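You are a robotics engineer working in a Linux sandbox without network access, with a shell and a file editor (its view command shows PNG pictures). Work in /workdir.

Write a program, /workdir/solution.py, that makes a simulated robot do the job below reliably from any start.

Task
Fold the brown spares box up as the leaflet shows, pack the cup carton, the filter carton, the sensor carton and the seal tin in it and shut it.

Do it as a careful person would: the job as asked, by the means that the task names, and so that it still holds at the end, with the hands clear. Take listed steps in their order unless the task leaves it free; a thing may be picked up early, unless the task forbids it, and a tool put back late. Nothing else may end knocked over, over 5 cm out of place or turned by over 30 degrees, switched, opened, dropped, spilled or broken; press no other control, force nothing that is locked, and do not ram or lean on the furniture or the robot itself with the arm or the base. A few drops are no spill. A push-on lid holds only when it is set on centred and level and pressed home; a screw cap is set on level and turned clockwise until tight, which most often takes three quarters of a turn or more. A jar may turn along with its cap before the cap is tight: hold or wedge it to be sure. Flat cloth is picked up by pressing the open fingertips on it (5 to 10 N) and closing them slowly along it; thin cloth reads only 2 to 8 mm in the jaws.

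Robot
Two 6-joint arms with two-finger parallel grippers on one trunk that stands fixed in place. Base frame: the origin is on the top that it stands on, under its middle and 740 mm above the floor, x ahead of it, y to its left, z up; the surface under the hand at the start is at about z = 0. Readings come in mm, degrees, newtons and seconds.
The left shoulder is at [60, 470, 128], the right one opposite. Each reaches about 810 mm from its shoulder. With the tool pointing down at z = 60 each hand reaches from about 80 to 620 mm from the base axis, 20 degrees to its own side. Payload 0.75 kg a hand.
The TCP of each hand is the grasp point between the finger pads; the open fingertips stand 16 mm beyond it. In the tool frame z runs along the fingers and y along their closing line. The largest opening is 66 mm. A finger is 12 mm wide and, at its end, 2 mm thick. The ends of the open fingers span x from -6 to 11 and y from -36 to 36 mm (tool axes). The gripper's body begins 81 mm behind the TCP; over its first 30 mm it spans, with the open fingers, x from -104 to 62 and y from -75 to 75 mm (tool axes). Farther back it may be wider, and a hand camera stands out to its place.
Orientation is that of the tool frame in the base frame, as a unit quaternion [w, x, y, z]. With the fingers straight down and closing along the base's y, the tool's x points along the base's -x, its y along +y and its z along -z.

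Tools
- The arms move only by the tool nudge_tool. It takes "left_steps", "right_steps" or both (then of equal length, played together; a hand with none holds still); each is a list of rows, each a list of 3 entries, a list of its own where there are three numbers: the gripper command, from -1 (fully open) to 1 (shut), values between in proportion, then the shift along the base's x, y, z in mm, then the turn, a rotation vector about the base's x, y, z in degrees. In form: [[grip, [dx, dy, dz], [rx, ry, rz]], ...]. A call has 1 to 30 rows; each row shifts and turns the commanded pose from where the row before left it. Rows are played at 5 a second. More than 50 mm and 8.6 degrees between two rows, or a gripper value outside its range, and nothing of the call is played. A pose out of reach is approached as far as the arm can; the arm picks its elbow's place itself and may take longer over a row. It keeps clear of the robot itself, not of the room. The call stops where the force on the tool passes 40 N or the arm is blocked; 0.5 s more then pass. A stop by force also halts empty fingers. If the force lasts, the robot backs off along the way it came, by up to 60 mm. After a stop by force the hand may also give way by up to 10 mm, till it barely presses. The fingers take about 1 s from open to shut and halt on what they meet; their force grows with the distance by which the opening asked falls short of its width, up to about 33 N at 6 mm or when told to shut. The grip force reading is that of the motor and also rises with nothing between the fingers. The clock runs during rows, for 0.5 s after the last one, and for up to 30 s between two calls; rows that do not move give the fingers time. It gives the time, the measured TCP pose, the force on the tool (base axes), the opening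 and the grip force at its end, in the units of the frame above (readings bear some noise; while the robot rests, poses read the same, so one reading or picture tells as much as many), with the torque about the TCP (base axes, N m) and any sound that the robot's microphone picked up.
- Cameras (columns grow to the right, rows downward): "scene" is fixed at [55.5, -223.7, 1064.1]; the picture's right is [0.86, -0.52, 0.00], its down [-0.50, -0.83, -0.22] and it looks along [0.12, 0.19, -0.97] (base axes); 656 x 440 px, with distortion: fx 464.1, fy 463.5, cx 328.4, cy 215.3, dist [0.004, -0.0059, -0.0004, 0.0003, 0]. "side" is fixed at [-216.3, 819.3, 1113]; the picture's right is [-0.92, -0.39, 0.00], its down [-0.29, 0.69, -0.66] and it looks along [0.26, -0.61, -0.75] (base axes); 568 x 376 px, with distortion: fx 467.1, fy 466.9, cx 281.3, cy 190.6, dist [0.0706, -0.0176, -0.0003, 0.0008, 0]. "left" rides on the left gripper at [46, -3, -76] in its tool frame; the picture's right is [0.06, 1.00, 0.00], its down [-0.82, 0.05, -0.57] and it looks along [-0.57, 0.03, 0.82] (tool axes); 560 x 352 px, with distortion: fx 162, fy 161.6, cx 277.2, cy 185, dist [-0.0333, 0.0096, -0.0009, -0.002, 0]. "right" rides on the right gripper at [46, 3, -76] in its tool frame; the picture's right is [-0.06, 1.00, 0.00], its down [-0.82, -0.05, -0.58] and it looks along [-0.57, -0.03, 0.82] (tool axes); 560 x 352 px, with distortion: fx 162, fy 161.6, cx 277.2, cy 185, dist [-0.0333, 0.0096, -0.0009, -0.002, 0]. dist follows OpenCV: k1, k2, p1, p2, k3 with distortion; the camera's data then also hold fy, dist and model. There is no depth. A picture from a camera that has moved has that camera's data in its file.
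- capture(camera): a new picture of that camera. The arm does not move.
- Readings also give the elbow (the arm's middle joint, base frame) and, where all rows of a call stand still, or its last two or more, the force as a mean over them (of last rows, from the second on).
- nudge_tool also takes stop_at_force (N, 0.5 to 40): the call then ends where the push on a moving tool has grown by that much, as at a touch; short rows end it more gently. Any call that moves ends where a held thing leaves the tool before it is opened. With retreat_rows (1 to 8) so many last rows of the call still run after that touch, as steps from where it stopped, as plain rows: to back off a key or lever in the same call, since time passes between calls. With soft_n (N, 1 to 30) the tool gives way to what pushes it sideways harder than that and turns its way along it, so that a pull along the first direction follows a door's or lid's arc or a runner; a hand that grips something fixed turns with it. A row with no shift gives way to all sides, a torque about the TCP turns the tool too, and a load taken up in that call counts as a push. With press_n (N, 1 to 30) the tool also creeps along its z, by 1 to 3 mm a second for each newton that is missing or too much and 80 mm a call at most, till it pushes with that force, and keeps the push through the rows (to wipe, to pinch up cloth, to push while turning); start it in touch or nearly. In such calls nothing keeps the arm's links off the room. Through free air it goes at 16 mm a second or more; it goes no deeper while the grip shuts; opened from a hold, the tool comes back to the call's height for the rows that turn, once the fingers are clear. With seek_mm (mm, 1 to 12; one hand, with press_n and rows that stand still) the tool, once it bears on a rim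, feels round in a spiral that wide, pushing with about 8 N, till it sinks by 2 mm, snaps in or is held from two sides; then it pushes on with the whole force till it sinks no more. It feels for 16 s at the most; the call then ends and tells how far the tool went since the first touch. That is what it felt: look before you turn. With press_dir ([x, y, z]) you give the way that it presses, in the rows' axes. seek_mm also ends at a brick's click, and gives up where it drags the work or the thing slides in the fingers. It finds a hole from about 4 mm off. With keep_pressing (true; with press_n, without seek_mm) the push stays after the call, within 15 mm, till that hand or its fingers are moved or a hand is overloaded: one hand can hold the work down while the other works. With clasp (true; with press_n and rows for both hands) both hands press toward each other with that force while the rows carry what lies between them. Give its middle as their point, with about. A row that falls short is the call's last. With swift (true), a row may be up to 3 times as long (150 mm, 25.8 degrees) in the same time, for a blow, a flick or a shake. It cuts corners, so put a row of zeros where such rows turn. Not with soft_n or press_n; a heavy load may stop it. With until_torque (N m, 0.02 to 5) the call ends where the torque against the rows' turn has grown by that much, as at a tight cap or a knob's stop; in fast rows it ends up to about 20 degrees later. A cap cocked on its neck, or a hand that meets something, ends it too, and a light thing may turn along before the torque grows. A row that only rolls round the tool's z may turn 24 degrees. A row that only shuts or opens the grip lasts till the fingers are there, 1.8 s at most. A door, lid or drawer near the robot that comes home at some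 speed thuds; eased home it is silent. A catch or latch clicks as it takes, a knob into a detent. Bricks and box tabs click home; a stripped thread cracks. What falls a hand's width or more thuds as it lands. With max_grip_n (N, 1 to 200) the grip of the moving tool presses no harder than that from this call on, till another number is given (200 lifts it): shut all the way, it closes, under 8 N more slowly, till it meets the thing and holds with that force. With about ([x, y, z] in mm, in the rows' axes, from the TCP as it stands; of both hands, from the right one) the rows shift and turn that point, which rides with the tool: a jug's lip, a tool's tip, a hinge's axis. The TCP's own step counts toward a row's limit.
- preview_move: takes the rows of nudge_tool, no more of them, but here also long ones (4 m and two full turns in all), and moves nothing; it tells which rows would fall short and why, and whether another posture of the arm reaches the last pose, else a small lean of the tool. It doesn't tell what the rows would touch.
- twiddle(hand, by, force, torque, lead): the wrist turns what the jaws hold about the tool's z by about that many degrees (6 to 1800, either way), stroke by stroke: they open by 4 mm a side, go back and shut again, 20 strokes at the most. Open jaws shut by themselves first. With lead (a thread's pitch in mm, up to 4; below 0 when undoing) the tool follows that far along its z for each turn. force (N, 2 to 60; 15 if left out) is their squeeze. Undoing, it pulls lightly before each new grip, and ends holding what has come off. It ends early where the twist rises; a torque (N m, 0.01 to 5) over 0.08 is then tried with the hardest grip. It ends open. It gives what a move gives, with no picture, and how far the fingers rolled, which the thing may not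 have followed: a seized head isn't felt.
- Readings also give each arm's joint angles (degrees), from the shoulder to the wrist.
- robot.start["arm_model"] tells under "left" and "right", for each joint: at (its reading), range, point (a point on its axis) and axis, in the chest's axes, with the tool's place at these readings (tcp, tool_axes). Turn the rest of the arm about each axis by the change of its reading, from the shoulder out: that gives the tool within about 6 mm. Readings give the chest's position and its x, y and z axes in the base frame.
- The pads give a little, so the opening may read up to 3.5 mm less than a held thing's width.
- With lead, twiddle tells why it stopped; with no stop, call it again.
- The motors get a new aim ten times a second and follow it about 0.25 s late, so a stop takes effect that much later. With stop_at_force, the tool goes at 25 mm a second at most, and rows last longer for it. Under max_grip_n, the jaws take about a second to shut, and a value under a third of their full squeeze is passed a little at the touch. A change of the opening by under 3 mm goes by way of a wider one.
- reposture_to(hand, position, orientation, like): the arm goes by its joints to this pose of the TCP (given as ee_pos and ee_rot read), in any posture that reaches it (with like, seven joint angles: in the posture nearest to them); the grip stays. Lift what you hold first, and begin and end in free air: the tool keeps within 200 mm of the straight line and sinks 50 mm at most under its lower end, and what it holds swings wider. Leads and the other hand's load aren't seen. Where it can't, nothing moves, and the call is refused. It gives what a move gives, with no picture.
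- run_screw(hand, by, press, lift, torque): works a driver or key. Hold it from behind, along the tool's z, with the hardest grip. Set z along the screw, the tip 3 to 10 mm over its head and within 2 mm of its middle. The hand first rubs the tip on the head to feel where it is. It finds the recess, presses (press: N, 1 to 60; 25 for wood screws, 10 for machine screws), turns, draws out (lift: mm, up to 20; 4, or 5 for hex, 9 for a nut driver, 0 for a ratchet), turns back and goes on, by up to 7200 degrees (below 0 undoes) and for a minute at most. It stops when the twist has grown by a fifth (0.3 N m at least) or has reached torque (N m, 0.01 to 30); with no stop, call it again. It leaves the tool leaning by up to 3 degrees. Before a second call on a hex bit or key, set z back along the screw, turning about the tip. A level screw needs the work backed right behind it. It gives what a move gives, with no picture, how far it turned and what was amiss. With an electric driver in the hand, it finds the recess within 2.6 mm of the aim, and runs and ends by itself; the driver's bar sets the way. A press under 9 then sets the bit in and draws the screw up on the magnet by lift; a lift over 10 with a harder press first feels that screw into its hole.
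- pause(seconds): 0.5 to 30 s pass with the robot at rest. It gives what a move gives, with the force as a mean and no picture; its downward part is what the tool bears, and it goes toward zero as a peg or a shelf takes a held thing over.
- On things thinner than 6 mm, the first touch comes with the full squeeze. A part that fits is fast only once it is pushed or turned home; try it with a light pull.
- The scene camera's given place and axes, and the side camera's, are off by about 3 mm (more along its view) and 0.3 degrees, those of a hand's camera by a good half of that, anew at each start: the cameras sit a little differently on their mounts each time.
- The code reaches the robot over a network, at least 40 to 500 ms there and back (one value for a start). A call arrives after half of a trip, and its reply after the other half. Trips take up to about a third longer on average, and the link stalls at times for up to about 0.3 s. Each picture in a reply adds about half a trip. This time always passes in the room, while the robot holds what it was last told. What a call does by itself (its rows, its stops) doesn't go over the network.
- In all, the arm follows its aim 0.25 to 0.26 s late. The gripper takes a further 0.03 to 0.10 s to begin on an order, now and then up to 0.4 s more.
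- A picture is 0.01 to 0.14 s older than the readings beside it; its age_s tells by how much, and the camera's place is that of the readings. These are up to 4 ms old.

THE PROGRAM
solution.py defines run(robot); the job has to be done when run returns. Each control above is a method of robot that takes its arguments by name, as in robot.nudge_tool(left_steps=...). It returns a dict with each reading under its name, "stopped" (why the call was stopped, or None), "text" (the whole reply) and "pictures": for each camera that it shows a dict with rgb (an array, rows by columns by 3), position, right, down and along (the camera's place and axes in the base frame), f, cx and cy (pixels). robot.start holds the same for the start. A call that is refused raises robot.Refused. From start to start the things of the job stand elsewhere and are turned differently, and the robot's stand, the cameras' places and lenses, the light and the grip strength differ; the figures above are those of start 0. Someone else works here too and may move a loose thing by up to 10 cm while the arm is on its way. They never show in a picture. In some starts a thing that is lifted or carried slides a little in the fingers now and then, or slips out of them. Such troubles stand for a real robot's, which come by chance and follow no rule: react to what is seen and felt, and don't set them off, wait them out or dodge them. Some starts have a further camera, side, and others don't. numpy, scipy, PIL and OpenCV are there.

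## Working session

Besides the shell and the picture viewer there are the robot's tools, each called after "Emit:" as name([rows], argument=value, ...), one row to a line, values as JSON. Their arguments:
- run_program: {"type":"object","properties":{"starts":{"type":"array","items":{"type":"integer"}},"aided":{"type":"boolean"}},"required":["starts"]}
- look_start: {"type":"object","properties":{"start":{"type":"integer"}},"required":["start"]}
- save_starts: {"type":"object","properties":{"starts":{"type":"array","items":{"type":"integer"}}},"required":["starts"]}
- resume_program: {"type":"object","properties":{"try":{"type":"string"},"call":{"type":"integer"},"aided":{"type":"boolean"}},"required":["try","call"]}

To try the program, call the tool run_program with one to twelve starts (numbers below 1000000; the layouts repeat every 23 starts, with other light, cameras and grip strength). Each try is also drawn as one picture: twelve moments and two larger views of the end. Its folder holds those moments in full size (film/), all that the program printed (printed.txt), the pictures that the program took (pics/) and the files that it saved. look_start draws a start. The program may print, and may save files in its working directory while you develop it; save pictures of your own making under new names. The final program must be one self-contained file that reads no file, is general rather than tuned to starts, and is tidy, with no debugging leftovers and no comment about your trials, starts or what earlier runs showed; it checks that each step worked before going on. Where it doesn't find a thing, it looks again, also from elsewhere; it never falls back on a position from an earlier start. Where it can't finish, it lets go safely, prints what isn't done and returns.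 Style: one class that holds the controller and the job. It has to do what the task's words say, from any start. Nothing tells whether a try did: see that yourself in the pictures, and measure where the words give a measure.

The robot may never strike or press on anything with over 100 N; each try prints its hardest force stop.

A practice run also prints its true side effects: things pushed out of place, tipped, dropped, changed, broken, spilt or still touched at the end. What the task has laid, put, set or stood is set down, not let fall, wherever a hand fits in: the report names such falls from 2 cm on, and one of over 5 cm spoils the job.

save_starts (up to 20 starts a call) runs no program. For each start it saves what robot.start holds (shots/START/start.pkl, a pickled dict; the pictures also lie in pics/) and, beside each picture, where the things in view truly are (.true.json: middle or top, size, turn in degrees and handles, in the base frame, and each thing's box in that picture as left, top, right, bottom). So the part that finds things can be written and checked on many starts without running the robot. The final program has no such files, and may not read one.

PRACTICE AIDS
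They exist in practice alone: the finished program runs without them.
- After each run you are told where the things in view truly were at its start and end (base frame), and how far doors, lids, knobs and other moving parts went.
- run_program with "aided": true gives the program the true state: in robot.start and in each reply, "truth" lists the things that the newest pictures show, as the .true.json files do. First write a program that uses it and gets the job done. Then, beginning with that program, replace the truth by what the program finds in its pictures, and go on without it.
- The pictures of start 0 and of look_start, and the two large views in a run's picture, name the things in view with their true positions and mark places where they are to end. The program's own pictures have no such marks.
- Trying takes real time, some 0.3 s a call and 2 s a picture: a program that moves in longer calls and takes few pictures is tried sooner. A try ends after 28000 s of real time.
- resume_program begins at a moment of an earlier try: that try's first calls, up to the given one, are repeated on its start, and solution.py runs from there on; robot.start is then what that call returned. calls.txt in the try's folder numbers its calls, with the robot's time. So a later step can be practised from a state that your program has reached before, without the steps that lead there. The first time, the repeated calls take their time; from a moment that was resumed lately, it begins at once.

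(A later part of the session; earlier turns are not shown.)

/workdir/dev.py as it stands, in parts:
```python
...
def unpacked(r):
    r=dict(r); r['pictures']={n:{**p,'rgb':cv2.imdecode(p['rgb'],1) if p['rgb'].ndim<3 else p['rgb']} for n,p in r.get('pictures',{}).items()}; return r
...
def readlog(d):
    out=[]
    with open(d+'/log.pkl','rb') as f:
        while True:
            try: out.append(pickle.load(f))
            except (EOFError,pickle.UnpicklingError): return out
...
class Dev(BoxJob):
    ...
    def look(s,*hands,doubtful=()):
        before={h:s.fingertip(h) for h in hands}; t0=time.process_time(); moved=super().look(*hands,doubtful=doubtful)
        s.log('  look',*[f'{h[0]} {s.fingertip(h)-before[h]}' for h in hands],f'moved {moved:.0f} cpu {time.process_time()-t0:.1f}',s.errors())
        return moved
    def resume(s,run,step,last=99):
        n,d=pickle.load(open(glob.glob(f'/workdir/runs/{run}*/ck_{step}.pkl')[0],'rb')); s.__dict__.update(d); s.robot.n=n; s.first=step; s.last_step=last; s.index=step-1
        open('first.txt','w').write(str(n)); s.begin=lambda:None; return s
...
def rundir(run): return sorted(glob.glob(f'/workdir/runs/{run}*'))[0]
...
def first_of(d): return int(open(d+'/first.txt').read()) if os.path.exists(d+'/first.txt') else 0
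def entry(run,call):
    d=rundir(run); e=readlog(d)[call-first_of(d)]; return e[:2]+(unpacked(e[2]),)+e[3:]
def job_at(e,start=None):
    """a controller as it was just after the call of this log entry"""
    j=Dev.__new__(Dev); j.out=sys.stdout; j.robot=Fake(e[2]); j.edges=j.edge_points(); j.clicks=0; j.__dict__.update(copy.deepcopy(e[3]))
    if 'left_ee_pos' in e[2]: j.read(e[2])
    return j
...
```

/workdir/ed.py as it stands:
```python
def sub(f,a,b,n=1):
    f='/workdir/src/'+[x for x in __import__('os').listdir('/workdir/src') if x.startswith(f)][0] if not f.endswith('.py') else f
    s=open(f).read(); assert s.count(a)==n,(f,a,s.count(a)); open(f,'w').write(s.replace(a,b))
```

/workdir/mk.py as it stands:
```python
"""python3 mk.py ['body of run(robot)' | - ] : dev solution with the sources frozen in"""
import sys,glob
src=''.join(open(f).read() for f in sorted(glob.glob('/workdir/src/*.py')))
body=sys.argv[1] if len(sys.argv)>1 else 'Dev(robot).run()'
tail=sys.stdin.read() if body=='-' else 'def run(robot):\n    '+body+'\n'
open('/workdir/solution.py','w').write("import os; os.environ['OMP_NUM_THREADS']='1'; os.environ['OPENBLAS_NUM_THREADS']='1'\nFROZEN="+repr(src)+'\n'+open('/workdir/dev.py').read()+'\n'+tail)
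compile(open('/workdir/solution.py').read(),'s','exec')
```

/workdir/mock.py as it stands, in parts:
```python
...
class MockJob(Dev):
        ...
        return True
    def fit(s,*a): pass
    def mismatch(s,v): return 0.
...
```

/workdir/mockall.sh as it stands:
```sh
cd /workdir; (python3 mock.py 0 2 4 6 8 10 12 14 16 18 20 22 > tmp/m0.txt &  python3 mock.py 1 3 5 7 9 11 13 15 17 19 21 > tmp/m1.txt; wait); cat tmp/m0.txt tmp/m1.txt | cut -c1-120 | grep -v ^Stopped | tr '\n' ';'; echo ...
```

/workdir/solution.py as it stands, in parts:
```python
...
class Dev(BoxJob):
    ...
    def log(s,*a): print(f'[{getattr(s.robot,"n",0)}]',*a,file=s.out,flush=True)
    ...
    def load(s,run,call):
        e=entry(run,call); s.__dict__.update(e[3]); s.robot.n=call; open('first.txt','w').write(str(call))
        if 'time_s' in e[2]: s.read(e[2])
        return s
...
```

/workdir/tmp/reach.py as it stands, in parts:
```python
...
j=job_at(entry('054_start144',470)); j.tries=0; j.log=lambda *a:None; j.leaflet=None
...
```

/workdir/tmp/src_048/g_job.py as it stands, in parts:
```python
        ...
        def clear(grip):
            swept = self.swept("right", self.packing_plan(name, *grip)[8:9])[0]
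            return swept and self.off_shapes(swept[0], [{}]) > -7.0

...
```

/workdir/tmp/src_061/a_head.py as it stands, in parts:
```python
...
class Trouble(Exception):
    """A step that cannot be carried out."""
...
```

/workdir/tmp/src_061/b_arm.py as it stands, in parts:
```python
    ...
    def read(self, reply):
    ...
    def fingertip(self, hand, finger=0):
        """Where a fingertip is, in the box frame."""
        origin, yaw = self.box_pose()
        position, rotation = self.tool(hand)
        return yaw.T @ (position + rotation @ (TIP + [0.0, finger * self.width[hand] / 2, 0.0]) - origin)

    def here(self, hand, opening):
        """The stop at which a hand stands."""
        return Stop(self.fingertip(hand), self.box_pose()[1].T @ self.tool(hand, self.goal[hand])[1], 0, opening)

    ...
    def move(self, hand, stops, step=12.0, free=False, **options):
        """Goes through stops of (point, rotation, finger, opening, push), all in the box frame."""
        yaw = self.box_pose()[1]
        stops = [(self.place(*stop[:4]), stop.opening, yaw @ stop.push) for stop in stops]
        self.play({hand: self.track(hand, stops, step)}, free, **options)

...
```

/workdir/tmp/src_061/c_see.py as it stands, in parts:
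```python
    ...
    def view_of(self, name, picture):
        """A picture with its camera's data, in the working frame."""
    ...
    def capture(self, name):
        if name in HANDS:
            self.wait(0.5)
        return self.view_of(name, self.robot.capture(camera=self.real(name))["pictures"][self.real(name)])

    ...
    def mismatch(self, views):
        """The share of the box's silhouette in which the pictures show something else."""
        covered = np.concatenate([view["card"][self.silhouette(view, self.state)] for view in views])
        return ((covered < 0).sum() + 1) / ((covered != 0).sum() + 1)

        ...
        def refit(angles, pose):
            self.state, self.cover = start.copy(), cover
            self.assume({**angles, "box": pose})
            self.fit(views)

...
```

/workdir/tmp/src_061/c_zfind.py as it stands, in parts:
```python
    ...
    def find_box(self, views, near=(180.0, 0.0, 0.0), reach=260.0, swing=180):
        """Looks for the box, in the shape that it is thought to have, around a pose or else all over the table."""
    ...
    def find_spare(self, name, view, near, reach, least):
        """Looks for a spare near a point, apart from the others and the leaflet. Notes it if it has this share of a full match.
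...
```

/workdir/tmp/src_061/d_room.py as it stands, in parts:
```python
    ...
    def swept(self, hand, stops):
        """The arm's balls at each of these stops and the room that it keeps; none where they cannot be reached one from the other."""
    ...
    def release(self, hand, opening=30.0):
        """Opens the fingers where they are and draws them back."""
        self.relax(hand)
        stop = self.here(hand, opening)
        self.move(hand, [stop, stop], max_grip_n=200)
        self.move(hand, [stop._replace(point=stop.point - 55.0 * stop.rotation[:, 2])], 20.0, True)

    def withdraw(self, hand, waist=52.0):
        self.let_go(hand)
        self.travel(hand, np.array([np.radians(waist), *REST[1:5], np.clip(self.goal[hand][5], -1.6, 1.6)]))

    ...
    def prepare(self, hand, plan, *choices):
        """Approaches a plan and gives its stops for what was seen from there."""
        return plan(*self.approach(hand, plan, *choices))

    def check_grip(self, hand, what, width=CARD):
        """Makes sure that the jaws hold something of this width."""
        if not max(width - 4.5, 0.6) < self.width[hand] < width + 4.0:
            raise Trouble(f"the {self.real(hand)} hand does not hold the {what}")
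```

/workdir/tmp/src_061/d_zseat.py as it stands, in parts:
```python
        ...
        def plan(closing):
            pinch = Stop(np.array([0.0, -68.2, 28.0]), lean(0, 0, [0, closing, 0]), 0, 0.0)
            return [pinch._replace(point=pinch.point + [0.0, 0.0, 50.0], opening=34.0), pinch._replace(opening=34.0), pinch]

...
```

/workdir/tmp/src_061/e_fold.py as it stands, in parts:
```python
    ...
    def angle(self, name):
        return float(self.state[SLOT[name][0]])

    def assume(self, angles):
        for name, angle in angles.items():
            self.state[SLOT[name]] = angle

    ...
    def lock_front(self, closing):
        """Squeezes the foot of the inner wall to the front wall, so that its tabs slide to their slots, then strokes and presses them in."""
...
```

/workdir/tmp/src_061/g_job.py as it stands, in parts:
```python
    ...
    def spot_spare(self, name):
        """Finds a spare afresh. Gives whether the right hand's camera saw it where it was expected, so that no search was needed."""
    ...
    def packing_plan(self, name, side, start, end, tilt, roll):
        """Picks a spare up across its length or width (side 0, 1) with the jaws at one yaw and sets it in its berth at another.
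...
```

```bash
cd /workdir; python3 show.py 061_start186 268 280 | cut -c1-170; echo; grep -n "STEP 9\|STEP 8\|choose\|  look " runs/061_start186/out.txt | sed -n '/\[288\]/,/STEP 9/p' | cut -c1-130; grep "STEP [89]" runs/061_start189/out.txt; grep -n "def assume" -A9 src/*.py | cut -d- -f3-
```

```text
268 fold_front18 r [51.8 -67.5 16.7] err[2 -7 -6] F[6 20 0] w33.4 box[215 92 1 0] front=88 rim=77 inner=85
269 fold_front18 r [53. -67.4 18.5] err[3 -5 -2] F[-6 -14 0] w26.2 box[215 92 1 0] rim=80 inner=88
270 fold_front19.relax3 r [53.1 -66.6 18.5] err[0 1 0] F[6 14 1] w25.8 box[215 92 1 0]
271 fold_front20.release2.relax3 l [94.8 15.8 25.] err[0 0 0] F[1 -5 -3] w1.8 box[214 92 1 0] inner=86
272 fold_front20.release4 l [94.9 16.1 25.] err[0 0 0] F[0 0 -3] w19.6 box[215 85 0 0] rim=76 inner=79
273 fold_front20.release5 l [94.9 42.7 70.1] err[0 0 -3] F[8 -9 -4] w19.6 box[215 85 0 0]
274 fold_front21.withdraw2.travel38 l [54.3 102. 279.1] err[0 0 -2] F[-1 4 -8] w19.6 box[215 84 0 0] be-=80
275 fold_front22.lock_front7 r [52.3 -70.2 3.8] err[0 -2 -3] F[3 9 13] w25.1 box[215 82 0 0] rim=79 inner=82 s+=89
276 fold_front22.lock_front8 r [54. -76.9 4.5] err[1 -1 -2] F[8 17 0] w29.3 box[216 73 -1 1] rim=42 inner=109
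277 fold_front22.lock_front11 r [53.8 -76.5 5.] err[1 0 -2] F[-7 -17 0] w28.6 box[216 73 0 1] rim=40 inner=111
278 fold_front22.lock_front11 r [52.9 -76.1 4.8] err[0 0 -2] F[-6 -17 -1] w28.7 box[215 74 0 1]
279 fold_front22.lock_front11 r [52.8 -76.5 4.4] err[0 0 -3] F[-6 -16 0] w28.3 box[215 73 0 1] inner=113
280 back_off11.reposture5 box[215 74 0 1]

76:[288]   look moved 7 cpu 1.3 dbox [-1.9  0.9 -0.4] fe+ 78/85
77:[290]   look for cup carton scene 0.87 258 -364 (56.0, 38.0, 22.0)
78:[290]   look for cup carton scene 0.62 259 -357 (56.0, 22.0, 38.0)
79:[290]   look for cup carton scene 0.73 262 -350 (38.0, 22.0, 56.0)
80:[290]   look for filter carton scene 0.9 277 -280 (54.0, 34.0, 20.0)
81:[290]   look for filter carton scene 0.66 280 -273 (54.0, 20.0, 34.0)
82:[290]   look for filter carton scene 0.71 280 -270 (34.0, 20.0, 54.0)
83:[290]   look for sensor carton scene 0.83 175 -347 (52.0, 32.0, 20.0)
84:[290]   look for sensor carton scene 0.65 177 -342 (52.0, 20.0, 32.0)
85:[290]   look for sensor carton scene 0.66 179 -329 (32.0, 20.0, 52.0)
86:[290]   look for seal tin scene 0.88 192 -262 (42.0, 42.0, 19.0)
87:[290]   look for seal tin scene 0.81 195 -256 (42.0, 19.0, 42.0)
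88:[290]   look for seal tin scene 0.81 195 -256 (42.0, 19.0, 42.0)
90:[304]   look r [0.6 0.8 1.1] moved 2 cpu 0.1 dbox [-2.   0.3  0.4] rim 61/50 inner 53/66 fe- 78/84 fe+ 77/84
91:[305] choose right 20.0 (1, True) None
92:[309]   look r [0.6 1.1 1.4] moved 0 cpu 0.1 dbox [-2.2  0.5  0.4] rim 60/50 inner 54/66 fe- 78/84 fe+ 77/84
93:[309] choose left 20.0 (-1,) None
94:[313]   look l [ 0.3  0.  -0.1] moved 0 cpu 0.2 dbox [-2.1  0.5  0.4] rim 60/50 inner 55/66 fe- 78/84 fe+ 77/84
97:[338]   look r [-0.7 -7.2  0.4] moved 7 cpu 0.1 dbox [-2.5  0.6  0.2] fe- 85/90
99:[338] STEP 9 raise_back t 746 box [209.5 101.6   0.2]
[200] STEP 8 fold_front t 460 box [199.6  87.9   0.1]
[254] STEP 9 raise_back t 575 box [197.1  90.4   0.1]
src/e_fold.py:7:    def assume(self, angles):
        for name, angle in angles.items():
            self.state[SLOT[name]] = angle

    def shaped(self, angles):
        """The state with the creases at these angles."""
        state = self.state.copy()
        for crease, angle in angles.items():
            state[SLOT[crease]] = angle
        return state
```

```bash
cd /workdir; python3 show.py 061_start186 323 334 | cut -c1-150; echo; python3 show.py 061_start189 226 240 | cut -c1-150; python3 - <<'E'
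import sys; sys.path.insert(0,'/workdir')
from dev import *
import os
print(sorted(os.listdir('runs/061_start186/film'))[:14])
L=readlog(rundir('061_start186'))
print([(i,L[i][2].get('time_s')) for i in (217,224,227,276,279)], L[224][2]['text'][-300:])
ims=[]
for i in range(228,240):
    if L[i][0]=='capture': ims.append(unpacked(L[i][2])['pictures'][L[i][1]['camera']]['rgb'])
print(len(ims))
E
```

```text
323 fold_front20.release2.relax3 l [95.5 15.4 24.5] err[0 0 0] F[-1 -1 -2] w1.9 box[210 93 1 0]
324 fold_front20.release4 l [96. 15.6 25.] err[1 0 1] F[-1 2 -2] w20.3 box[210 93 1 0] rim=18 inner=104
325 fold_front20.release5 l [94.7 40.9 73.1] err[-1 -1 0] F[8 -8 -3] w20.3 box[210 93 1 0] rim=21 inner=102
326 fold_front21.withdraw2.travel38 l [59. 100.3 278.1] err[-1 1 -3] F[-3 7 -9] w20.3 box[210 94 1 1] rim=26 inner=97 fe-=104 be-=80
327 fold_front22.lock_front7 r [53.1 -52.2 38.9] err[2 7 32] F[-10 -27 25] w27.7 box[212 98 1 0] front=91 inner=100 s+=90 fe+=99
328 fold_front22.lock_front8 r [53.6 -59.5 32.] err[2 8 25] F[1 3 1] w12.0 box[213 100 0 0] front=89 rim=64 inner=108 s-=91 fe-=90 fe+=90 STOP
329 fold_front22.lock_front8 l [58.8 99.8 279.3] err[-1 1 -2] F[1 0 2] w20.3 r [53.5 -59.8 30.8] err[2 7 24] F[2 5 2] w12.6 box[213 100 0 0] rim=68 in
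330 fold_front22.lock_front8 l [59.3 99.3 279.9] err[0 0 -2] F[-5 7 -6] w20.3 r [52.8 -61.1 30.6] err[1 6 24] F[5 16 9] w8.6 box[212 101 0 2] rim=70 i
331 fold_front22.lock_front18 r [53.7 -57.6 30.6] err[2 3 24] F[-7 -21 18] w8.7 box[213 103 0 0]
332 fold_front22.lock_front19 r [51.4 -60.3 6.7] err[0 1 3] F[0 0 15] w9.4 box[212 101 0 0] rim=80 inner=100 CLICK
333 fold_front22.lock_front21 r [52.9 -61.3 62.5] err[1 0 0] F[2 1 -6] w4.9 box[212 101 0 0]
334 fold_front22.lock_front22 r [52.4 -61.6 61.2] err[1 -1 -1] F[1 2 -6] w4.9 box[212 101 0 0] rim=82 inner=97

226 fold_front18 r [47.1 -51.5 35.] err[-3 -1 -5] F[-3 -13 5] w55.3 box[198 95 0 0] rim=83 inner=11 s-=88 fe+=91
227 fold_front18 r [47.6 -52.8 28.3] err[-2 -1 -2] F[4 13 2] w49.0 box[198 96 0 0] rim=98 inner=12 s-=91 fe-=93 STOP
228 fold_front18 l [99.3 14. 25.2] err[1 3 0] F[1 -1 1] w1.9 r [48.4 -52.7 27.] err[-2 -1 -3] F[3 9 4] w48.7 box[199 96 -1 0] inner=14 STOP
229 fold_front18 l [99.5 14.3 25.1] err[1 3 0] F[6 -2 19] w2.0 box[199 97 -1 0] fe-=90
230 fold_front18 r [48. -62.7 15.3] err[-2 -5 -11] F[-5 -12 3] w43.6 box[199 97 -1 0] inner=45
231 fold_front18 r [48.1 -65.6 14.] err[-2 -5 -9] F[-6 -10 3] w34.3 box[199 97 -1 0] inner=57
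232 fold_front18 r [48.4 -65. 15.7] err[-2 -2 -5] F[-6 -11 2] w26.9 box[198 94 0 0] inner=60 fe+=90
233 fold_front19.relax3 r [48.2 -64.1 15.] err[0 1 -1] F[2 10 2] w26.1 box[198 94 0 0]
234 fold_front20.release2.relax3 l [97.7 13.5 25.] err[0 0 0] F[2 -2 2] w1.9 box[198 94 0 0] front=89
235 fold_front20.release4 l [98.1 13.2 25.1] err[0 0 0] F[1 0 -1] w19.6 box[197 93 0 0]
236 fold_front20.release5 l [96.2 43.7 69.] err[-1 4 -4] F[4 -4 -4] w19.6 box[197 92 -1 0] inner=58
237 ont21.withdraw2.travel4.reposture5 box[197 93 0 0] rim=96 inner=64
238 fold_front21.withdraw2.travel38 l [71.6 100.1 280.2] err[0 -1 -2] F[-5 8 -8] w19.6 box[197 93 -1 0]
239 fold_front22.lock_front7 r [46.9 -66.1 4.9] err[0 0 -2] F[4 6 16] w24.9 box[197 92 -1 0] rim=86 inner=76
240 fold_front22.lock_front8 r [48.6 -74.6 6.4] err[1 -1 -1] F[4 10 0] w8.9 box[197 91 0 0] rim=71 inner=109
['00_0s.png', '01_83s.png', '02_267s.png', '03_447s.png', '04_567s.png', '05_764s.png', '06_819s.png', '07_940s.png', '08_1032s.png', '09_1152s.png', '10_1269s.png', '11_1327s.png']
[(217, 491.7), (224, 507.0), (227, 519.5), (276, 616.2), (279, 628.8)] t_grip_width: 20.3
right_grasp_force: 0.0
right_joint angles: [52.3, -5.8, 0.0, 84.1, -0.6, 94.9, 91.8]
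right_elbow: [76.9, -445.4, 431.6]
left joints allow a turn about the tool's z of: [240.0, -100.0]
chest position: [0.1, 0.1, 128.1]
chest axes: [[1.0, 0.0, 0.0], [0.0, 1.0, 0.0], [0.0, 0.0, 1.0]]
4
```

```bash
cd /workdir; cat > tmp/e.py <<'E'
from ed import sub
sub('e_', '''        for _ in range(3):
            if self.width["right"] > 10.5:
''', '''        if self.width["right"] > 20.0:
            wide = self.width["right"] + 6.0
            self.move("right", [self.here("right", wide)] * 2 + [at(wide, 24.0)] + [at(0.0, 24.0)] * 5 + [at(0.0, 9.0, -6.0)], 4.0)
        for _ in range(3):
            if self.width["right"] > 10.5:
''')
sub('e_', '''so that its tabs slide to their slots, then strokes and presses them in."""
''', '''so that its tabs slide to their slots, then strokes and presses them in.
        Where the wall's edge sticks on the pad, the fingers take hold higher up."""
''')
sub('c_s', '''        mismatch, kept = self.mismatch(fixed), (self.state, self.cover)
        if mismatch > 0.07:
            refit({name: self.angle(name) for name in doubtful}, self.find_box(fixed, start[SLOT["box"]], 130.0, 50)[1])
            if self.mismatch(fixed) > 0.8 * mismatch:
                self.state, self.cover = kept
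''', '''        fits = [(0.8 * self.mismatch(fixed), self.state, self.cover)]
        for shape in (start, self.state) if self.mismatch(fixed) > 0.07 else ():
            self.state = shape.copy()
            refit({name: self.angle(name) for name in doubtful}, self.find_box(fixed, start[SLOT["box"]], 150.0, 50)[1])
            fits.append((self.mismatch(fixed), self.state, self.cover))
        _, self.state, self.cover = min(fits, key=lambda entry: entry[0])
''')
sub('d_z', '''        """Pinches the front wall and draws the box to a pose."""''', '''        """Pinches the front wall with a hand that reaches it, and draws the box to a pose."""''')
sub('d_z', '''        self.withdraw("left")
        stops = self.prepare("right", plan)
        self.move("right", stops[1:2], 15.0, True)
        self.move("right", stops[2:] * 4)
        self.check_grip("right", "front wall", 10.0)
        self.assume({"box": target})
        self.move("right", stops[2:], 9.0)
        self.release("right", 34.0)
''', '''        hand = "right" if any(self.swept("right", plan(closing))[0] for closing in (1, -1)) else "left"
        self.withdraw(OTHER[hand])
        stops = self.prepare(hand, plan)
        self.move(hand, stops[1:2], 15.0, True)
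        self.move(hand, stops[2:] * 4)
        self.check_grip(hand, "front wall", 10.0)
        self.assume({"box": target})
        self.move(hand, stops[2:], 9.0)
        self.release(hand, 34.0)
''')
sub('g_', '''        One that stands on edge is rolled over on the way. A second try grips high, above the rim of the tray."""''',
'''        It passes high enough to clear the wall even if it has slid to the fingertips. One that stands on edge is rolled over
        on the way. A second try grips high, above the rim of the tray."""''')
sub('g_', '''TRAY + deep, 70.0 + deep, 14.0''', '''TRAY + deep, 90.0 + deep, 14.0''')
sub('g_', '''[high - 32.0, high]''', '''[high - 50.0, high]''')
sub('g_', '''            if expected and now.size == before.size and np.linalg.norm(now.middle - before.middle) < 15.0:
                break
        else:
            raise Trouble(f"the {name} is not where it was seen")
        self.carry(name, (grip[0], grip[1] + (now.yaw - before.yaw + 90.0) % 180.0 - 90.0, *grip[2:]))
        self.spot_spare(name)
''', '''            stops = self.packing_plan(name, grip[0], grip[1] + (now.yaw - before.yaw + 90.0) % 180.0 - 90.0, *grip[2:])
            if expected and now.size == before.size and np.linalg.norm(now.middle - before.middle) < 15.0 and self.close_in(name, stops):
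                break
        else:
            raise Trouble(f"the {name} is not where it was seen")
        self.carry(name, stops, now.size[grip[0]])
        self.look("right")
        self.spot_spare(name)
''')
sub('g_', '''    def carry(self, name, grip):
        """Takes a spare with a grip, from above it, and sets it down in its berth."""
        stops = self.packing_plan(name, *grip)
        self.move("right", stops[1:2], 12.0, True)
        self.move("right", stops[2:3], 6.0, True)
        self.move("right", stops[3:4] * 5, max_grip_n=22)
        width = self.spares.pop(name).size[grip[0]]
''', '''    def close_in(self, name, stops):
        """Brings the open fingers just above a spare and gives whether it is still there. If it is not, takes them back up."""
        middle = self.spares[name].middle
        self.move("right", stops[1:2], 12.0, True)
        if self.tries or self.find_spare(name, self.capture("right"), middle, 45.0, 0.3) and np.linalg.norm(self.spares[name].middle - middle) < 10.0:
            return True
        self.move("right", stops[:1], 12.0, True)
        return False

    def lower(self, stop):
        """Lowers a held spare to a stop in stages, and no farther once it bears on the floor. Gives by how much the hand stays above."""
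        for height in (32.0, 24.0, 16.0, 8.0, 0.0):
            before = self.fingertip("right")[2]
            self.move("right", [stop._replace(point=stop.point + [0.0, 0.0, height])], 10.0 if height > 30.0 else 4.0, again=0)
            if before - self.fingertip("right")[2] < 3.0:
                return height + 6.0
        return 0.0

    def carry(self, name, stops, width):
        """Takes a spare of this width along the stops of a packing plan, from just above it, and sets it down in its berth."""
        self.move("right", stops[2:3], 6.0, True)
        self.move("right", stops[3:4] * 5, max_grip_n=22)
        del self.spares[name]
''')
sub('g_', '''        self.move("right", [stops[7]._replace(point=stops[7].point + [0.0, 0.0, 26.0])], 10.0, again=0)
        self.move("right", stops[7:8], 4.0, again=0)
        self.way_down.clear()
        self.move("right", stops[8:9] * 3, max_grip_n=200)
''', '''        height = self.lower(stops[7])
        self.way_down.clear()
        self.move("right", [stops[8]._replace(point=stops[8].point + [0.0, 0.0, height])] * 3, max_grip_n=200)
''')
sub('g_', '''self.pack, (name,), []''', '''self.pack, (name,), ["back"]''')
E
python3 -c "import sys; sys.path.insert(0,'.'); exec(open('tmp/e.py').read())"; grep "choose right" runs/061_start186/out.txt | sed -n '/True\|False/p'; cat tmp/reach.py | head -40
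cat > tmp/q.py <<'E'
from dev import *
for run,c1,c2 in (('061_start193',427,429),('061_start192',405,407)):
    L=readlog(rundir(run)); e=L[c2]; j=job_at(e[:2]+(unpacked(e[2]),)+e[3:])
    pics={n:unpacked(L[c][2])['pictures'][n] for n,c in (('scene',c1),('right',c2))}
    j.capture=lambda n: j.view_of(n,pics[n]); j.robot.last=L[c2][2]
    j.look('right')
E
python3 -c "import sys; sys.path.insert(0,'.'); exec(open('tmp/q.py').read())"
```

```text
[189] choose right 20.0 (1, False) None
[253] choose right 20.0 (1, True) None
[305] choose right 20.0 (1, True) None
from dev import *
import json
cal=[]
for run in sorted(glob.glob('runs/054_*')+glob.glob('runs/048_*')+glob.glob('runs/047_*')):
    if os.path.exists(run+'/ck_14.pkl'): cal.append(pickle.load(open(run+'/ck_14.pkl','rb'))[1]['state'][SLOT['right']])
j=job_at(entry('054_start144',470)); j.tries=0; j.log=lambda *a:None; j.leaflet=None
R=turn([0,0,80])@turn([0,20,0])@turn([180,0,0]); inward=[]
for c in cal:
    j.state[SLOT['right']]=c; q=j.solve('right',np.array([80.,-330,25]),R,UPRIGHT); p=j.chain('right',q)[0]; inward.append(np.hypot(27,147)-np.hypot(p[0]-53,p[1]+477))
order=np.argsort(inward)[::-1]; print(len(cal),np.round(np.sort(inward)[[0,len(cal)//2,-3,-2,-1]]))
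for n in (4,6,7,0,11):
    f=glob.glob(f'shots/{n}/**/*scene*.true.json',recursive=True)[0]; T=json.load(open(f)); T=T if isinstance(T,list) else T.get('things',T); m=-1 if n in(2,5,7,15,19) else 1
    res=[]
    for k,extra in ((order[0],0),(order[0],6),(order[0],12)):
        j.state[SLOT['right']]=cal[k]
        j.spares={t['name']:Spare(np.array([t['centre'][0],m*t['centre'][1]-extra]),m*t['yaw']*(t['name']!='seal tin'),SPARES[t['name']]) for t in T if t['name'] in SPARES}
        name=min(j.spares,key=lambda s:np.hypot(*(j.spares[s].middle-[53,-477])))
        for s in list(SPARES)[:list(SPARES).index(name)]: j.spares[s]=Spare((j.box_pose()[0]+j.box_pose()[1]@[*BERTHS[s],0])[:2],3.,SPARES[s])
        G_=j.grips(name)
        try: g=j.choose('right',{g:j.packing_plan(name,*g) for g in G_},(),())[0]; res.append((len(G_),g[0],g[3]))
        except Trouble: res.append((len(G_),'none'))
    print(n,name,res)
[0]   look r [ -11.9 -122.     0.2] moved 119 cpu 1.2 dbox [ 6.  -2.7  0.2] be+ 75/86
[0]   look r [ -13.1 -124.5   -1.1] moved 123 cpu 1.0 dbox [ 2.9 -0.7  0.6] back 40/36 fe+ 86/90 be+ 81/86 fe- 86/90
```

```bash
cd /workdir; python3 -c "import sys; sys.path.insert(0,'.'); exec(open('tmp/reach.py').read())"; sed -i 's/    def fit(s,\*a): pass/    def fit(s,*a): pass\n    def close_in(s,name,stops): s.move("right",stops[1:2],12.,True); return True/' mock.py; python3 mk.py "Dev(robot).resume('061_start193', 14).run()"; (bash mockall.sh > tmp/mockall.txt 2>&1 &)
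```

```text
34 [-8.  0.  7.  9. 11.]
4 seal tin [(16, 1, -15), (11, 1, -15), (11, 1, -15)]
6 filter carton [(8, 0, -28), (2, 0, -42), (2, 0, -42)]
7 cup carton [(13, 0, -28), (6, 0, -28), (2, 0, -42)]
0 cup carton [(11, 1, -28), (11, 1, -28), (11, 1, -28)]
11 cup carton [(20, 1, -28), (11, 1, -28), (6, 1, 38)]
```

Emit:
resume_program(try="061_start193", call=416, aided=true)

```text
start 193: the program ran to its end; ended at 1159 s after 171 calls; force stops 0; side effects: none; picture: runs/062_start193/film.png
truly, at the start (base frame, mm): brown spares box middle [186.0, 85.0, 2.0], turned 11.0 degrees; cup carton middle [195.0, -299.0, 15.0], turned 110.0 degrees; brown spares box inside top [186.0, 87.0, 3.0], turned 11.0 degrees; filter carton middle [170.0, -216.0, 14.0], turned 101.0 degrees; sensor carton middle [276.0, -276.0, 14.0], turned 103.0 degrees; seal tin middle [253.0, -192.0, 14.0], turned 106.0 degrees; spares tray middle [224.0, -246.0, 6.0], turned 106.0 degrees; brown spares box right lid wing middle [258.0, 292.0, 2.0], turned to 0.0 degrees (shut 90.0, open 0.0); brown spares box lid flap middle [134.0, 352.0, 2.0], turned to 0.0 degrees (shut 90.0, open 0.0); brown spares box right back ear middle [286.0, 202.0, 2.0], turned to 0.0 degrees (shut 90.0, open 0.0); leaflet middle [470.0, 125.0, 133.0], turned -74.0 degrees; brown spares box inner wall middle [215.0, -62.0, 2.0], turned to 0.0 degrees (shut 90.0, open 0.0); brown spares box lid middle [150.0, 268.0, 2.0], turned to 0.0 degrees (shut 90.0, open 0.0); brown spares box wall top middle [210.0, -36.0, 2.0], turned to -0.0 degrees (shut 90.0, open 0.0); brown spares box right front ear middle [323.0, 13.0, 2.0], turned to -0.0 degrees (shut 90.0, open 0.0); brown spares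 box front wall middle [205.0, -9.0, 2.0], turned to -0.0 degrees (shut 90.0, open 0.0)
truly, at the end (base frame, mm): brown spares box middle [186.0, -9.0, 2.0], turned 4.0 degrees; brown spares box inside top [186.0, -7.0, 3.0], turned 4.0 degrees; leaflet middle [472.0, 125.0, 133.0], turned -74.0 degrees; spares tray middle [224.0, -246.0, 6.0], turned 106.0 degrees; brown spares box right back ear middle [251.0, 64.0, 25.0], turned to 89.4 degrees (shut 90.0, open 0.0); brown spares box wall top middle [191.0, -77.0, 50.0], turned to 81.1 degrees (shut 90.0, open 0.0); brown spares box front wall middle [191.0, -80.0, 26.0], turned to 89.5 degrees (shut 90.0, open 0.0); brown spares box inner wall middle [190.0, -73.0, 27.0], turned to 97.9 degrees (shut 90.0, open 0.0); brown spares box lid flap middle [190.0, -69.0, 24.0], turned to 84.9 degrees (shut 90.0, open 0.0); brown spares box back wall middle [181.0, 64.0, 26.0], turned to 87.5 degrees (shut 90.0, open 0.0)
truly, parts that move: brown spares box right lid wing turns from 90 (shut) to 0 (open) degrees: 0 at the start, -1 to 164.4 on the way, 95.3 at the end; brown spares box lid flap turns from 90 (shut) to 0 (open) degrees: 0 at the start, -25.4 to 117.3 on the way, 84.9 at the end; brown spares box right back ear turns from 90 (shut) to 0 (open) degrees: 0 at the start, -23.4 to 136.8 on the way, 89.4 at the end; brown spares box inner wall turns from 90 (shut) to 0 (open) degrees: 0 at the start, 0 to 108.8 on the way, 97.9 at the end; brown spares box lid turns from 90 (shut) to 0 (open) degrees: 0 at the start, -0.2 to 95.1 on the way, 94.8 at the end; brown spares box wall top turns from 90 (shut) to 0 (open) degrees: -0 at the start, -0.2 to 97.8 on the way, 81.1 at the end; brown spares box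 right front ear turns from 90 (shut) to 0 (open) degrees: -0 at the start, -23.4 to 136.6 on the way, 89.6 at the end; brown spares box front wall turns from 90 (shut) to 0 (open) degrees: -0 at the start, -0 to 90.7 on the way, 89.5 at the end
```

```bash
cd /workdir; cut -c1-140 runs/062_start193/out.txt | head -48; echo; cat tmp/mockall.txt | cut -c1-900; cat > tmp/q.py <<'E'
from dev import *
L=readlog(rundir('062_start193')); f=first_of(rundir('062_start193'))
for i,e in enumerate(L[:42]):
    if e[0]=='nudge_tool' and any(w[0] in('carry','lower') for w in e[4]):
        j=job_at(e); T={t['name']:t for t in e[2].get('truth',[])}; c=T.get('cup carton')
        print(i+f,[w for w in e[4] if w[0]!='move'][-1],j.fingertip('right').round(),j.width['right'],j.force['right'].round(),c and (np.round(c['centre']),c['tilt']))
E
python3 -c "import sys; sys.path.insert(0,'.'); exec(open('tmp/q.py').read())"
```

```text
[416] STEP 14 pack cup carton t 878 box [190.2  -2.7   4.2]
[417] choose right 16.0 (1, np.float64(-255.18945107141076), -180, 15, 0) None
[422]   look for cup carton right 0.93 199 -303 (56.0, 38.0, 22.0)
[425]   look for cup carton right 0.82 200 -303 (56.0, 38.0, 22.0)
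[428] STOP stopped in row 12 (right hand): the held thing left the tool; the commanded pose is now the measured one [('pack', 19), ('carry',
[428] TROUBLE stopped in row 12 (right hand): the held thing left the tool; the commanded pose is now the measured one
[434]   look moved 1 cpu 0.3 dbox [ 5.  -0.5  0.4] back 43/39 lid 11/16 be+ 75/86
[436]   look for cup carton scene 0.86 211 -268 (56.0, 38.0, 22.0)
[436]   look for cup carton scene 0.59 208 -266 (56.0, 22.0, 38.0)
[436]   look for cup carton scene 0.64 209 -273 (38.0, 22.0, 56.0)
[436]   look for filter carton scene 0.94 177 -216 (54.0, 34.0, 20.0)
[436]   look for filter carton scene 0.68 175 -214 (54.0, 20.0, 34.0)
[436]   look for filter carton scene 0.54 171 -206 (34.0, 20.0, 54.0)
[436]   look for sensor carton scene 0.9 285 -276 (52.0, 32.0, 20.0)
[436]   look for sensor carton scene 0.67 280 -274 (52.0, 20.0, 32.0)
[436]   look for sensor carton scene 0.63 270 -255 (32.0, 20.0, 52.0)
[436]   look for seal tin scene 0.91 261 -192 (42.0, 42.0, 19.0)
[436]   look for seal tin scene 0.76 257 -190 (42.0, 19.0, 42.0)
[436]   look for seal tin scene 0.76 257 -190 (42.0, 19.0, 42.0)
[437] choose right 20.0 (1, np.float64(-62.40068222149904), 0, 0, 0) None
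[440]   look for cup carton right 0.71 203 -266 (56.0, 38.0, 22.0)
[440]   look for cup carton right 0.53 212 -265 (56.0, 22.0, 38.0)
[440]   look for cup carton right 0.61 201 -263 (38.0, 22.0, 56.0)
[447]   look r [ 1.5  2.8 -3.4] moved 1 cpu 0.3 dbox [ 5.2 -1.5  0.4] back 43/39 lid 11/16 be+ 75/86
[458]   look r [0.1 0.5 1. ] moved 0 cpu 0.4 dbox [ 5.2 -1.7  0.4] back 43/39 lid 10/16 be+ 75/86
[460]   look for cup carton right 0.82 223 27 (56.0, 38.0, 22.0)
[460]   look for cup carton right 0.54 225 32 (56.0, 22.0, 38.0)
[460]   look for cup carton right 0.65 230 23 (38.0, 22.0, 56.0)
[460]   done back 43/39
[460] STEP 15 pack filter carton t 951 box [190.2  -3.7   4.4]
[461] choose right 19.0 (1, np.float64(-81.38620826542859), -180, 0, 0) None
[464]   look for filter carton right 0.92 174 -215 (54.0, 34.0, 20.0)
[467]   look for filter carton right 0.83 174 -215 (54.0, 34.0, 20.0)
[473]   look r [-2.5  0.9  1. ] moved 1 cpu 0.4 dbox [ 5.6 -1.7  0.5] back 43/39 lid 10/16 be+ 75/86
[484]   look r [1.  0.1 1.4] moved 0 cpu 0.4 dbox [ 5.7 -1.8  0.6] lid 11/16 be+ 75/86
[486]   look for filter carton right 0.82 155 21 (54.0, 34.0, 20.0)
[486]   done back 42/39
[486] STEP 16 pack sensor carton t 988 box [190.7  -3.8   4.6]
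[487] choose right 20.0 (1, np.float64(-83.58858105784779), 0, 0, 0) None
[490]   look for sensor carton right 0.88 280 -274 (52.0, 32.0, 20.0)
[493]   look for sensor carton right 0.91 280 -274 (52.0, 32.0, 20.0)
[499]   look r [ 1.2  0.6 -1.3] moved 0 cpu 0.6 dbox [ 5.5 -1.6  0.6] be+ 75/86
[510]   look r [-0.2  3.5 -0.4] moved 4 cpu 0.3 dbox [ 5.2 -2.1  0.2] back 43/39 be+ 75/86
[512]   look for sensor carton right 0.77 231 -26 (52.0, 32.0, 20.0)
[512]   done back 43/39
[512] STEP 17 pack seal tin t 1026 box [191.2  -7.1   4.2]
[513] choose right 20.0 (1, -180, -90, 0, 0) None
[516]   look for seal tin right 0.91 259 -192 (42.0, 42.0, 19.0)

0 calls 405 time 1043 cpu 51;2 calls 397 time 1026 cpu 53;4 calls 407 time 1050 cpu 51;6 calls 405 time 1037 cpu 51;8 calls 393 time 1012 cpu 51;10 calls 389 time 998 cpu 52;12 calls 403 time 1039 cpu 52;14 calls 404 time 1033 cpu 54;16 calls 395 time 1021 cpu 57;18 calls 395 time 1023 cpu 60;20 calls 396 time 1025 cpu 55;22 calls 405 time 1045 cpu 65;1 calls 427 time 1072 cpu 62;3 calls 402 time 1026 cpu 59;5 calls 394 time 1020 cpu 48;7 calls 397 time 1037 cpu 48;9 calls 399 time 1017 cpu 56;11 calls 404 time 1035 cpu 55;13 calls 403 time 1032 cpu 50;15 calls 398 time 1030 cpu 47;17 calls 401 time 1017 cpu 60;19 calls 396 time 1029 cpu 57;21 calls 400 time 1019 cpu 60;
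426 ('carry', 2) [ -13. -300.   11.] 58.2 [-1.  2.  5.] (array([ 195., -299.,   15.]), 0)
427 ('carry', 3) [ -13. -302.   10.] 37.4 [1. 3. 6.] (array([ 194., -300.,   15.]), 0)
428 ('carry', 7) [   0. -219.   67.] 14.2 [ 3. 10. -2.] (array([ 202., -266.,   25.]), 21)
442 ('carry', 2) [  -8. -264.   15.] 57.8 [1. 1. 6.] (array([ 202., -266.,   25.]), 21)
443 ('carry', 3) [  -8. -263.   13.] 37.3 [-1. -4.  3.] (array([ 200., -268.,   24.]), 21)
444 ('carry', 7) [37. 29. 98.] 37.3 [ -4. -17.  -4.] (array([222.,  30., 109.]), 21)
448 ('lower', 4) [36. 29. 42.] 37.3 [1. 2. 4.] (array([220.,  28.,  56.]), 21)
449 ('lower', 4) [36. 29. 33.] 37.3 [1. 3. 4.] (array([220.,  27.,  47.]), 21)
450 ('lower', 4) [36. 30. 25.] 37.3 [1. 2. 4.] (array([221.,  29.,  39.]), 21)
451 ('lower', 4) [37. 29. 17.] 37.3 [ 1. -1.  5.] (array([221.,  28.,  30.]), 21)
452 ('lower', 4) [36. 29.  9.] 37.3 [1. 0. 6.] (array([221.,  28.,  23.]), 21)
453 ('carry', 14) [36. 28. 10.] 44.4 [-3. -9. -2.] (array([217.,  28.,  14.]), 0)
454 ('carry', 15) [ 37.  30. 100.] 44.4 [ 1. -0. -7.] (array([217.,  28.,  14.]), 0)
455 ('carry', 16) [ 37.  31. 104.] 65.8 [ 2.  7. -2.] (array([217.,  28.,  14.]), 0)
```

```bash
cd /workdir; python3 mk.py - <<'E'
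def run(robot):
    j=Dev(robot).load('061_start186',222)
    try: j.lock_front(1)
    except Trouble as t: j.log('TROUBLE',t)
    j.log('clicks', j.clicks)
E
tail -8 solution.py; cat mk.py
```

```text
        e=L[k][:2]+(unpacked(L[k][2]),)+L[k][3:]; j=job_at(e); j.colours=j.__dict__.get('colours',colours); v=j.view_of(j.real(n),e[2]['pictures'][n])
    return j,v

def run(robot):
    j=Dev(robot).load('061_start186',222)
    try: j.lock_front(1)
    except Trouble as t: j.log('TROUBLE',t)
    j.log('clicks', j.clicks)
"""python3 mk.py ['body of run(robot)' | - ] : dev solution with the sources frozen in"""
import sys,glob
src=''.join(open(f).read() for f in sorted(glob.glob('/workdir/src/*.py')))
body=sys.argv[1] if len(sys.argv)>1 else 'Dev(robot).run()'
tail=sys.stdin.read() if body=='-' else 'def run(robot):\n    '+body+'\n'
open('/workdir/solution.py','w').write("import os; os.environ['OMP_NUM_THREADS']='1'; os.environ['OPENBLAS_NUM_THREADS']='1'\nFROZEN="+repr(src)+'\n'+open('/workdir/dev.py').read()+'\n'+tail)
compile(open('/workdir/solution.py').read(),'s','exec')
```

Emit:
resume_program(try="061_start186", call=222, aided=true)

```text
start 186: the program ran to its end; ended at 549 s after 15 calls; force stops 0; side effects: none; picture: runs/063_start186/film.png
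truly, at the start (base frame, mm): brown spares box middle [179.0, -135.0, 2.0], turned -145.0 degrees; cup carton middle [260.0, 365.0, 15.0], turned -74.0 degrees; brown spares box inside top [180.0, -136.0, 3.0], turned -145.0 degrees; filter carton middle [280.0, 280.0, 14.0], turned -83.0 degrees; sensor carton middle [177.0, 347.0, 14.0], turned -81.0 degrees; seal tin middle [195.0, 261.0, 14.0], turned -78.0 degrees; brown spares box left front ear middle [221.0, 15.0, 2.0], turned to -0.0 degrees (shut 90.0, open 0.0); brown spares box left side middle [278.0, -65.0, 2.0], turned to 0.0 degrees (shut 90.0, open 0.0); brown spares box left back ear middle [333.0, -142.0, 2.0], turned to 0.0 degrees (shut 90.0, open 0.0); brown spares box front wall middle [124.0, -56.0, 2.0], turned to -0.0 degrees (shut 90.0, open 0.0); brown spares box wall top middle [108.0, -34.0, 2.0], turned to -0.0 degrees (shut 90.0, open 0.0); brown spares box inner wall middle [92.0, -12.0, 2.0], turned to -0.0 degrees (shut 90.0, open 0.0); brown spares box back wall middle [235.0, -213.0, 2.0], turned to -0.0 degrees (shut 90.0, open 0.0); brown spares box left lid wing middle [379.0, -225.0, 2.0], turned to 0.0 degrees (shut 90.0, open 0.0); spares tray middle [227.0, 314.0, 6.0], turned -78.0 degrees; brown spares box lid middle [287.0, -286.0, 2.0], turned to -0.0 degrees (shut 90.0, open 0.0)
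truly, at the end (base frame, mm): brown spares box middle [203.0, -99.0, 2.0], turned -178.0 degrees; cup carton middle [260.0, 365.0, 15.0], turned -74.0 degrees; brown spares box inside top [203.0, -100.0, 3.0], turned -178.0 degrees; filter carton middle [280.0, 280.0, 14.0], turned -83.0 degrees; sensor carton middle [177.0, 347.0, 14.0], turned -81.0 degrees; seal tin middle [195.0, 261.0, 14.0], turned -78.0 degrees; brown spares box left front ear middle [268.0, -27.0, 26.0], turned to 89.6 degrees (shut 90.0, open 0.0); brown spares box wall top middle [200.0, -30.0, 50.0], turned to 82.3 degrees (shut 90.0, open 0.0); brown spares box inner wall middle [200.0, -34.0, 27.0], turned to 96.7 degrees (shut 90.0, open 0.0); brown spares box front wall middle [200.0, -27.0, 26.0], turned to 89.4 degrees (shut 90.0, open 0.0); brown spares box left side middle [300.0, -94.0, 26.0], turned to 89.8 degrees (shut 90.0, open 0.0); brown spares box right front ear middle [133.0, -33.0, 26.0], turned to 89.6 degrees (shut 90.0, open 0.0); brown spares box left back ear middle [276.0, -169.0, 26.0], turned to 79.8 degrees (shut 90.0, open 0.0); brown spares box right side middle [106.0, -103.0, 26.0], turned to 89.2 degrees (shut 90.0, open 0.0); brown spares box back wall middle [207.0, -194.0, 2.0], turned to -0.0 degrees (shut 90.0, open 0.0); brown spares box right back ear middle [136.0, -174.0, 26.0], turned to 80.2 degrees (shut 90.0, open 0.0)
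truly, parts that move: brown spares box left front ear turns from 90 (shut) to 0 (open) degrees: -0 at the start, -27.9 to 135.9 on the way, 89.6 at the end; brown spares box left side turns from 90 (shut) to 0 (open) degrees: 0 at the start, 0 to 146.2 on the way, 89.8 at the end; brown spares box left back ear turns from 90 (shut) to 0 (open) degrees: 0 at the start, -27.9 to 137.4 on the way, 79.8 at the end; brown spares box front wall turns from 90 (shut) to 0 (open) degrees: -0 at the start, -0.1 to 90.7 on the way, 89.4 at the end; brown spares box wall top turns from 90 (shut) to 0 (open) degrees: -0 at the start, -0.1 to 98.5 on the way, 82.3 at the end; brown spares box inner wall turns from 90 (shut) to 0 (open) degrees: -0 at the start, -0 to 107.7 on the way, 96.7 at the end; brown spares box back wall turns from 90 (shut) to 0 (open) degrees: -0 at the start, -0.2 to 2.1 on the way, -0 at the end; brown spares box left lid wing turns from 90 (shut) to 0 (open) degrees: 0 at the start, 0 to 0.5 on the way, 0.4 at the end
```

```bash
cd /workdir; cat runs/063_start186/out.txt | cut -c1-150; python3 show.py 063_start186 223 237 | cut -c1-150; python3 mk.py - <<'E'
def run(robot):
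    j=Dev(robot).resume('061_start193',15); j.packed=set(); j.first=14; j.index=13; j.run()
E
sed -n '/^\[437\] STEP/p' runs/061_start193/out.txt
```

```text
[237] clicks 2
223 lock_front8 r [47.4 -62.9 8.9] err[-1 0 2] F[-1 -2 8] w34.3 box[204 103 -2 0] front=89 rim=93 inner=67 s-=90 fe-=90 be-=81 s+=91 fe+=90 be+=80
224 lock_front9 r [47.9 -69.9 8.7] err[0 1 2] F[4 11 -4] w8.6 box[203 100 -2 0] rim=72 inner=108
225 lock_front22 r [47.9 -70.5 5.5] err[0 -1 -1] F[-5 -16 1] w8.6 box[204 99 -2 0]
226 lock_front23 r [47.8 -70.1 5.4] err[0 0 2] F[0 3 18] w8.6 box[204 100 -2 0] rim=75 inner=105
227 lock_front21 r [48.1 -67.9 22.2] err[0 -1 -2] F[2 1 -8] w14.6 box[204 100 -2 0] rim=76 inner=102
228 lock_front22 r [47.4 -68.9 23.8] err[-1 1 0] F[6 22 0] w8.6 box[203 101 -2 0]
229 lock_front23 r [47.1 -68.8 23.8] err[-1 1 3] F[3 9 22] w8.7 box[203 101 -2 0] rim=78
230 lock_front21 r [47.6 -66. 14.4] err[0 1 -2] F[-5 -17 0] w14.8 box[203 101 -2 0] inner=100
231 lock_front22 r [48.1 -68.6 14.8] err[0 1 -1] F[4 18 0] w8.4 box[204 101 -2 0]
232 lock_front23 r [47.4 -68.8 14.2] err[-1 1 2] F[1 8 18] w8.4 box[203 101 -2 0] rim=80
233 lock_front21 r [48.5 -66.7 24.6] err[0 0 1] F[-1 -1 -6] w15.4 box[203 100 -2 0]
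234 lock_front22 r [48.3 -68.3 25.5] err[0 1 2] F[5 18 -1] w8.2 box[203 101 -2 0]
235 lock_front23 r [47.9 -68.3 25.6] err[0 1 5] F[-4 -7 17] w8.2 box[203 101 -2 0]
236 lock_front25 r [48. -70.3 63.8] err[0 -1 2] F[-1 -1 -6] w3.1 box[203 100 -2 0]
237 lock_front26 r [48.5 -70.9 60.] err[1 -1 -2] F[-1 1 -6] w3.1 box[203 99 -2 0] rim=82 inner=97 CLICK
[437] STEP 15 pack filter carton t 920 box [188.1  70.4   6.1]
```

Emit:
resume_program(try="061_start193", call=437, aided=true)

```text
start 193: the program ran to its end; ended at 1021 s after 69 calls; force stops 0; side effects: none; picture: runs/064_start193/film.png
truly, at the start (base frame, mm): brown spares box middle [186.0, 85.0, 2.0], turned 11.0 degrees; cup carton middle [195.0, -299.0, 15.0], turned 110.0 degrees; brown spares box inside top [186.0, 87.0, 3.0], turned 11.0 degrees; filter carton middle [170.0, -216.0, 14.0], turned 101.0 degrees; sensor carton middle [276.0, -276.0, 14.0], turned 103.0 degrees; seal tin middle [253.0, -192.0, 14.0], turned 106.0 degrees; spares tray middle [224.0, -246.0, 6.0], turned 106.0 degrees; brown spares box right lid wing middle [258.0, 292.0, 2.0], turned to 0.0 degrees (shut 90.0, open 0.0); brown spares box lid flap middle [134.0, 352.0, 2.0], turned to 0.0 degrees (shut 90.0, open 0.0); brown spares box right back ear middle [286.0, 202.0, 2.0], turned to 0.0 degrees (shut 90.0, open 0.0); leaflet middle [470.0, 125.0, 133.0], turned -74.0 degrees; brown spares box inner wall middle [215.0, -62.0, 2.0], turned to 0.0 degrees (shut 90.0, open 0.0); brown spares box lid middle [150.0, 268.0, 2.0], turned to 0.0 degrees (shut 90.0, open 0.0); brown spares box wall top middle [210.0, -36.0, 2.0], turned to -0.0 degrees (shut 90.0, open 0.0); brown spares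 box right front ear middle [323.0, 13.0, 2.0], turned to -0.0 degrees (shut 90.0, open 0.0); brown spares box front wall middle [205.0, -9.0, 2.0], turned to -0.0 degrees (shut 90.0, open 0.0)
truly, at the end (base frame, mm): brown spares box middle [162.0, 90.0, 27.0], turned -29.0 degrees; cup carton middle [237.0, 170.0, 21.0], turned 157.0 degrees; brown spares box inside top [163.0, 92.0, 28.0], turned -29.0 degrees; filter carton middle [170.0, -216.0, 14.0], turned 101.0 degrees; sensor carton middle [276.0, -276.0, 14.0], turned 103.0 degrees; seal tin middle [253.0, -192.0, 14.0], turned 106.0 degrees; brown spares box lid flap middle [281.0, 305.0, 67.0], turned to 59.2 degrees (shut 90.0, open 0.0); brown spares box right lid wing middle [326.0, 200.0, 47.0], turned to 95.3 degrees (shut 90.0, open 0.0); brown spares box lid middle [248.0, 246.0, 29.0], turned to 8.3 degrees (shut 90.0, open 0.0); leaflet middle [472.0, 125.0, 133.0], turned -74.0 degrees; brown spares box left lid wing middle [169.0, 287.0, 47.0], turned to 96.9 degrees (shut 90.0, open 0.0); spares tray middle [224.0, -246.0, 6.0], turned 106.0 degrees; brown spares box right back ear middle [258.0, 121.0, 24.0], turned to 87.4 degrees (shut 90.0, open 0.0); brown spares box back wall middle [206.0, 169.0, 5.0], turned to 29.9 degrees (shut 90.0, open 0.0); brown spares box left back ear middle [137.0, 190.0, 24.0], turned to 82.5 degrees (shut 90.0, open 0.0); brown spares box right side middle [250.0, 51.0, 49.0], turned to 91.5 degrees (shut 90.0, open 0.0)
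truly, parts that move: brown spares box right lid wing turns from 90 (shut) to 0 (open) degrees: 0 at the start, 0 to 95.3 on the way, 95.3 at the end; brown spares box lid flap turns from 90 (shut) to 0 (open) degrees: 0 at the start, 0 to 61.6 on the way, 59.2 at the end; brown spares box right back ear turns from 90 (shut) to 0 (open) degrees: 0 at the start, 0 to 88 on the way, 87.4 at the end; brown spares box inner wall turns from 90 (shut) to 0 (open) degrees: 0 at the start, 0 to 98.2 on the way, 98.1 at the end; brown spares box lid turns from 90 (shut) to 0 (open) degrees: 0 at the start, 0 to 15.6 on the way, 8.3 at the end; brown spares box wall top turns from 90 (shut) to 0 (open) degrees: -0 at the start, -0 to 80.9 on the way, 80.9 at the end; brown spares box right front ear turns from 90 (shut) to 0 (open) degrees: -0 at the start, -0 to -0 on the way, -0 at the end; brown spares box front wall turns from 90 (shut) to 0 (open) degrees: -0 at the start, -0 to 89.5 on the way, 89.5 at the end
Stopped, because the box has moved. Not done: pack the cup carton; pack the filter carton; pack the sensor carton; pack the seal tin; shut the lid.
```

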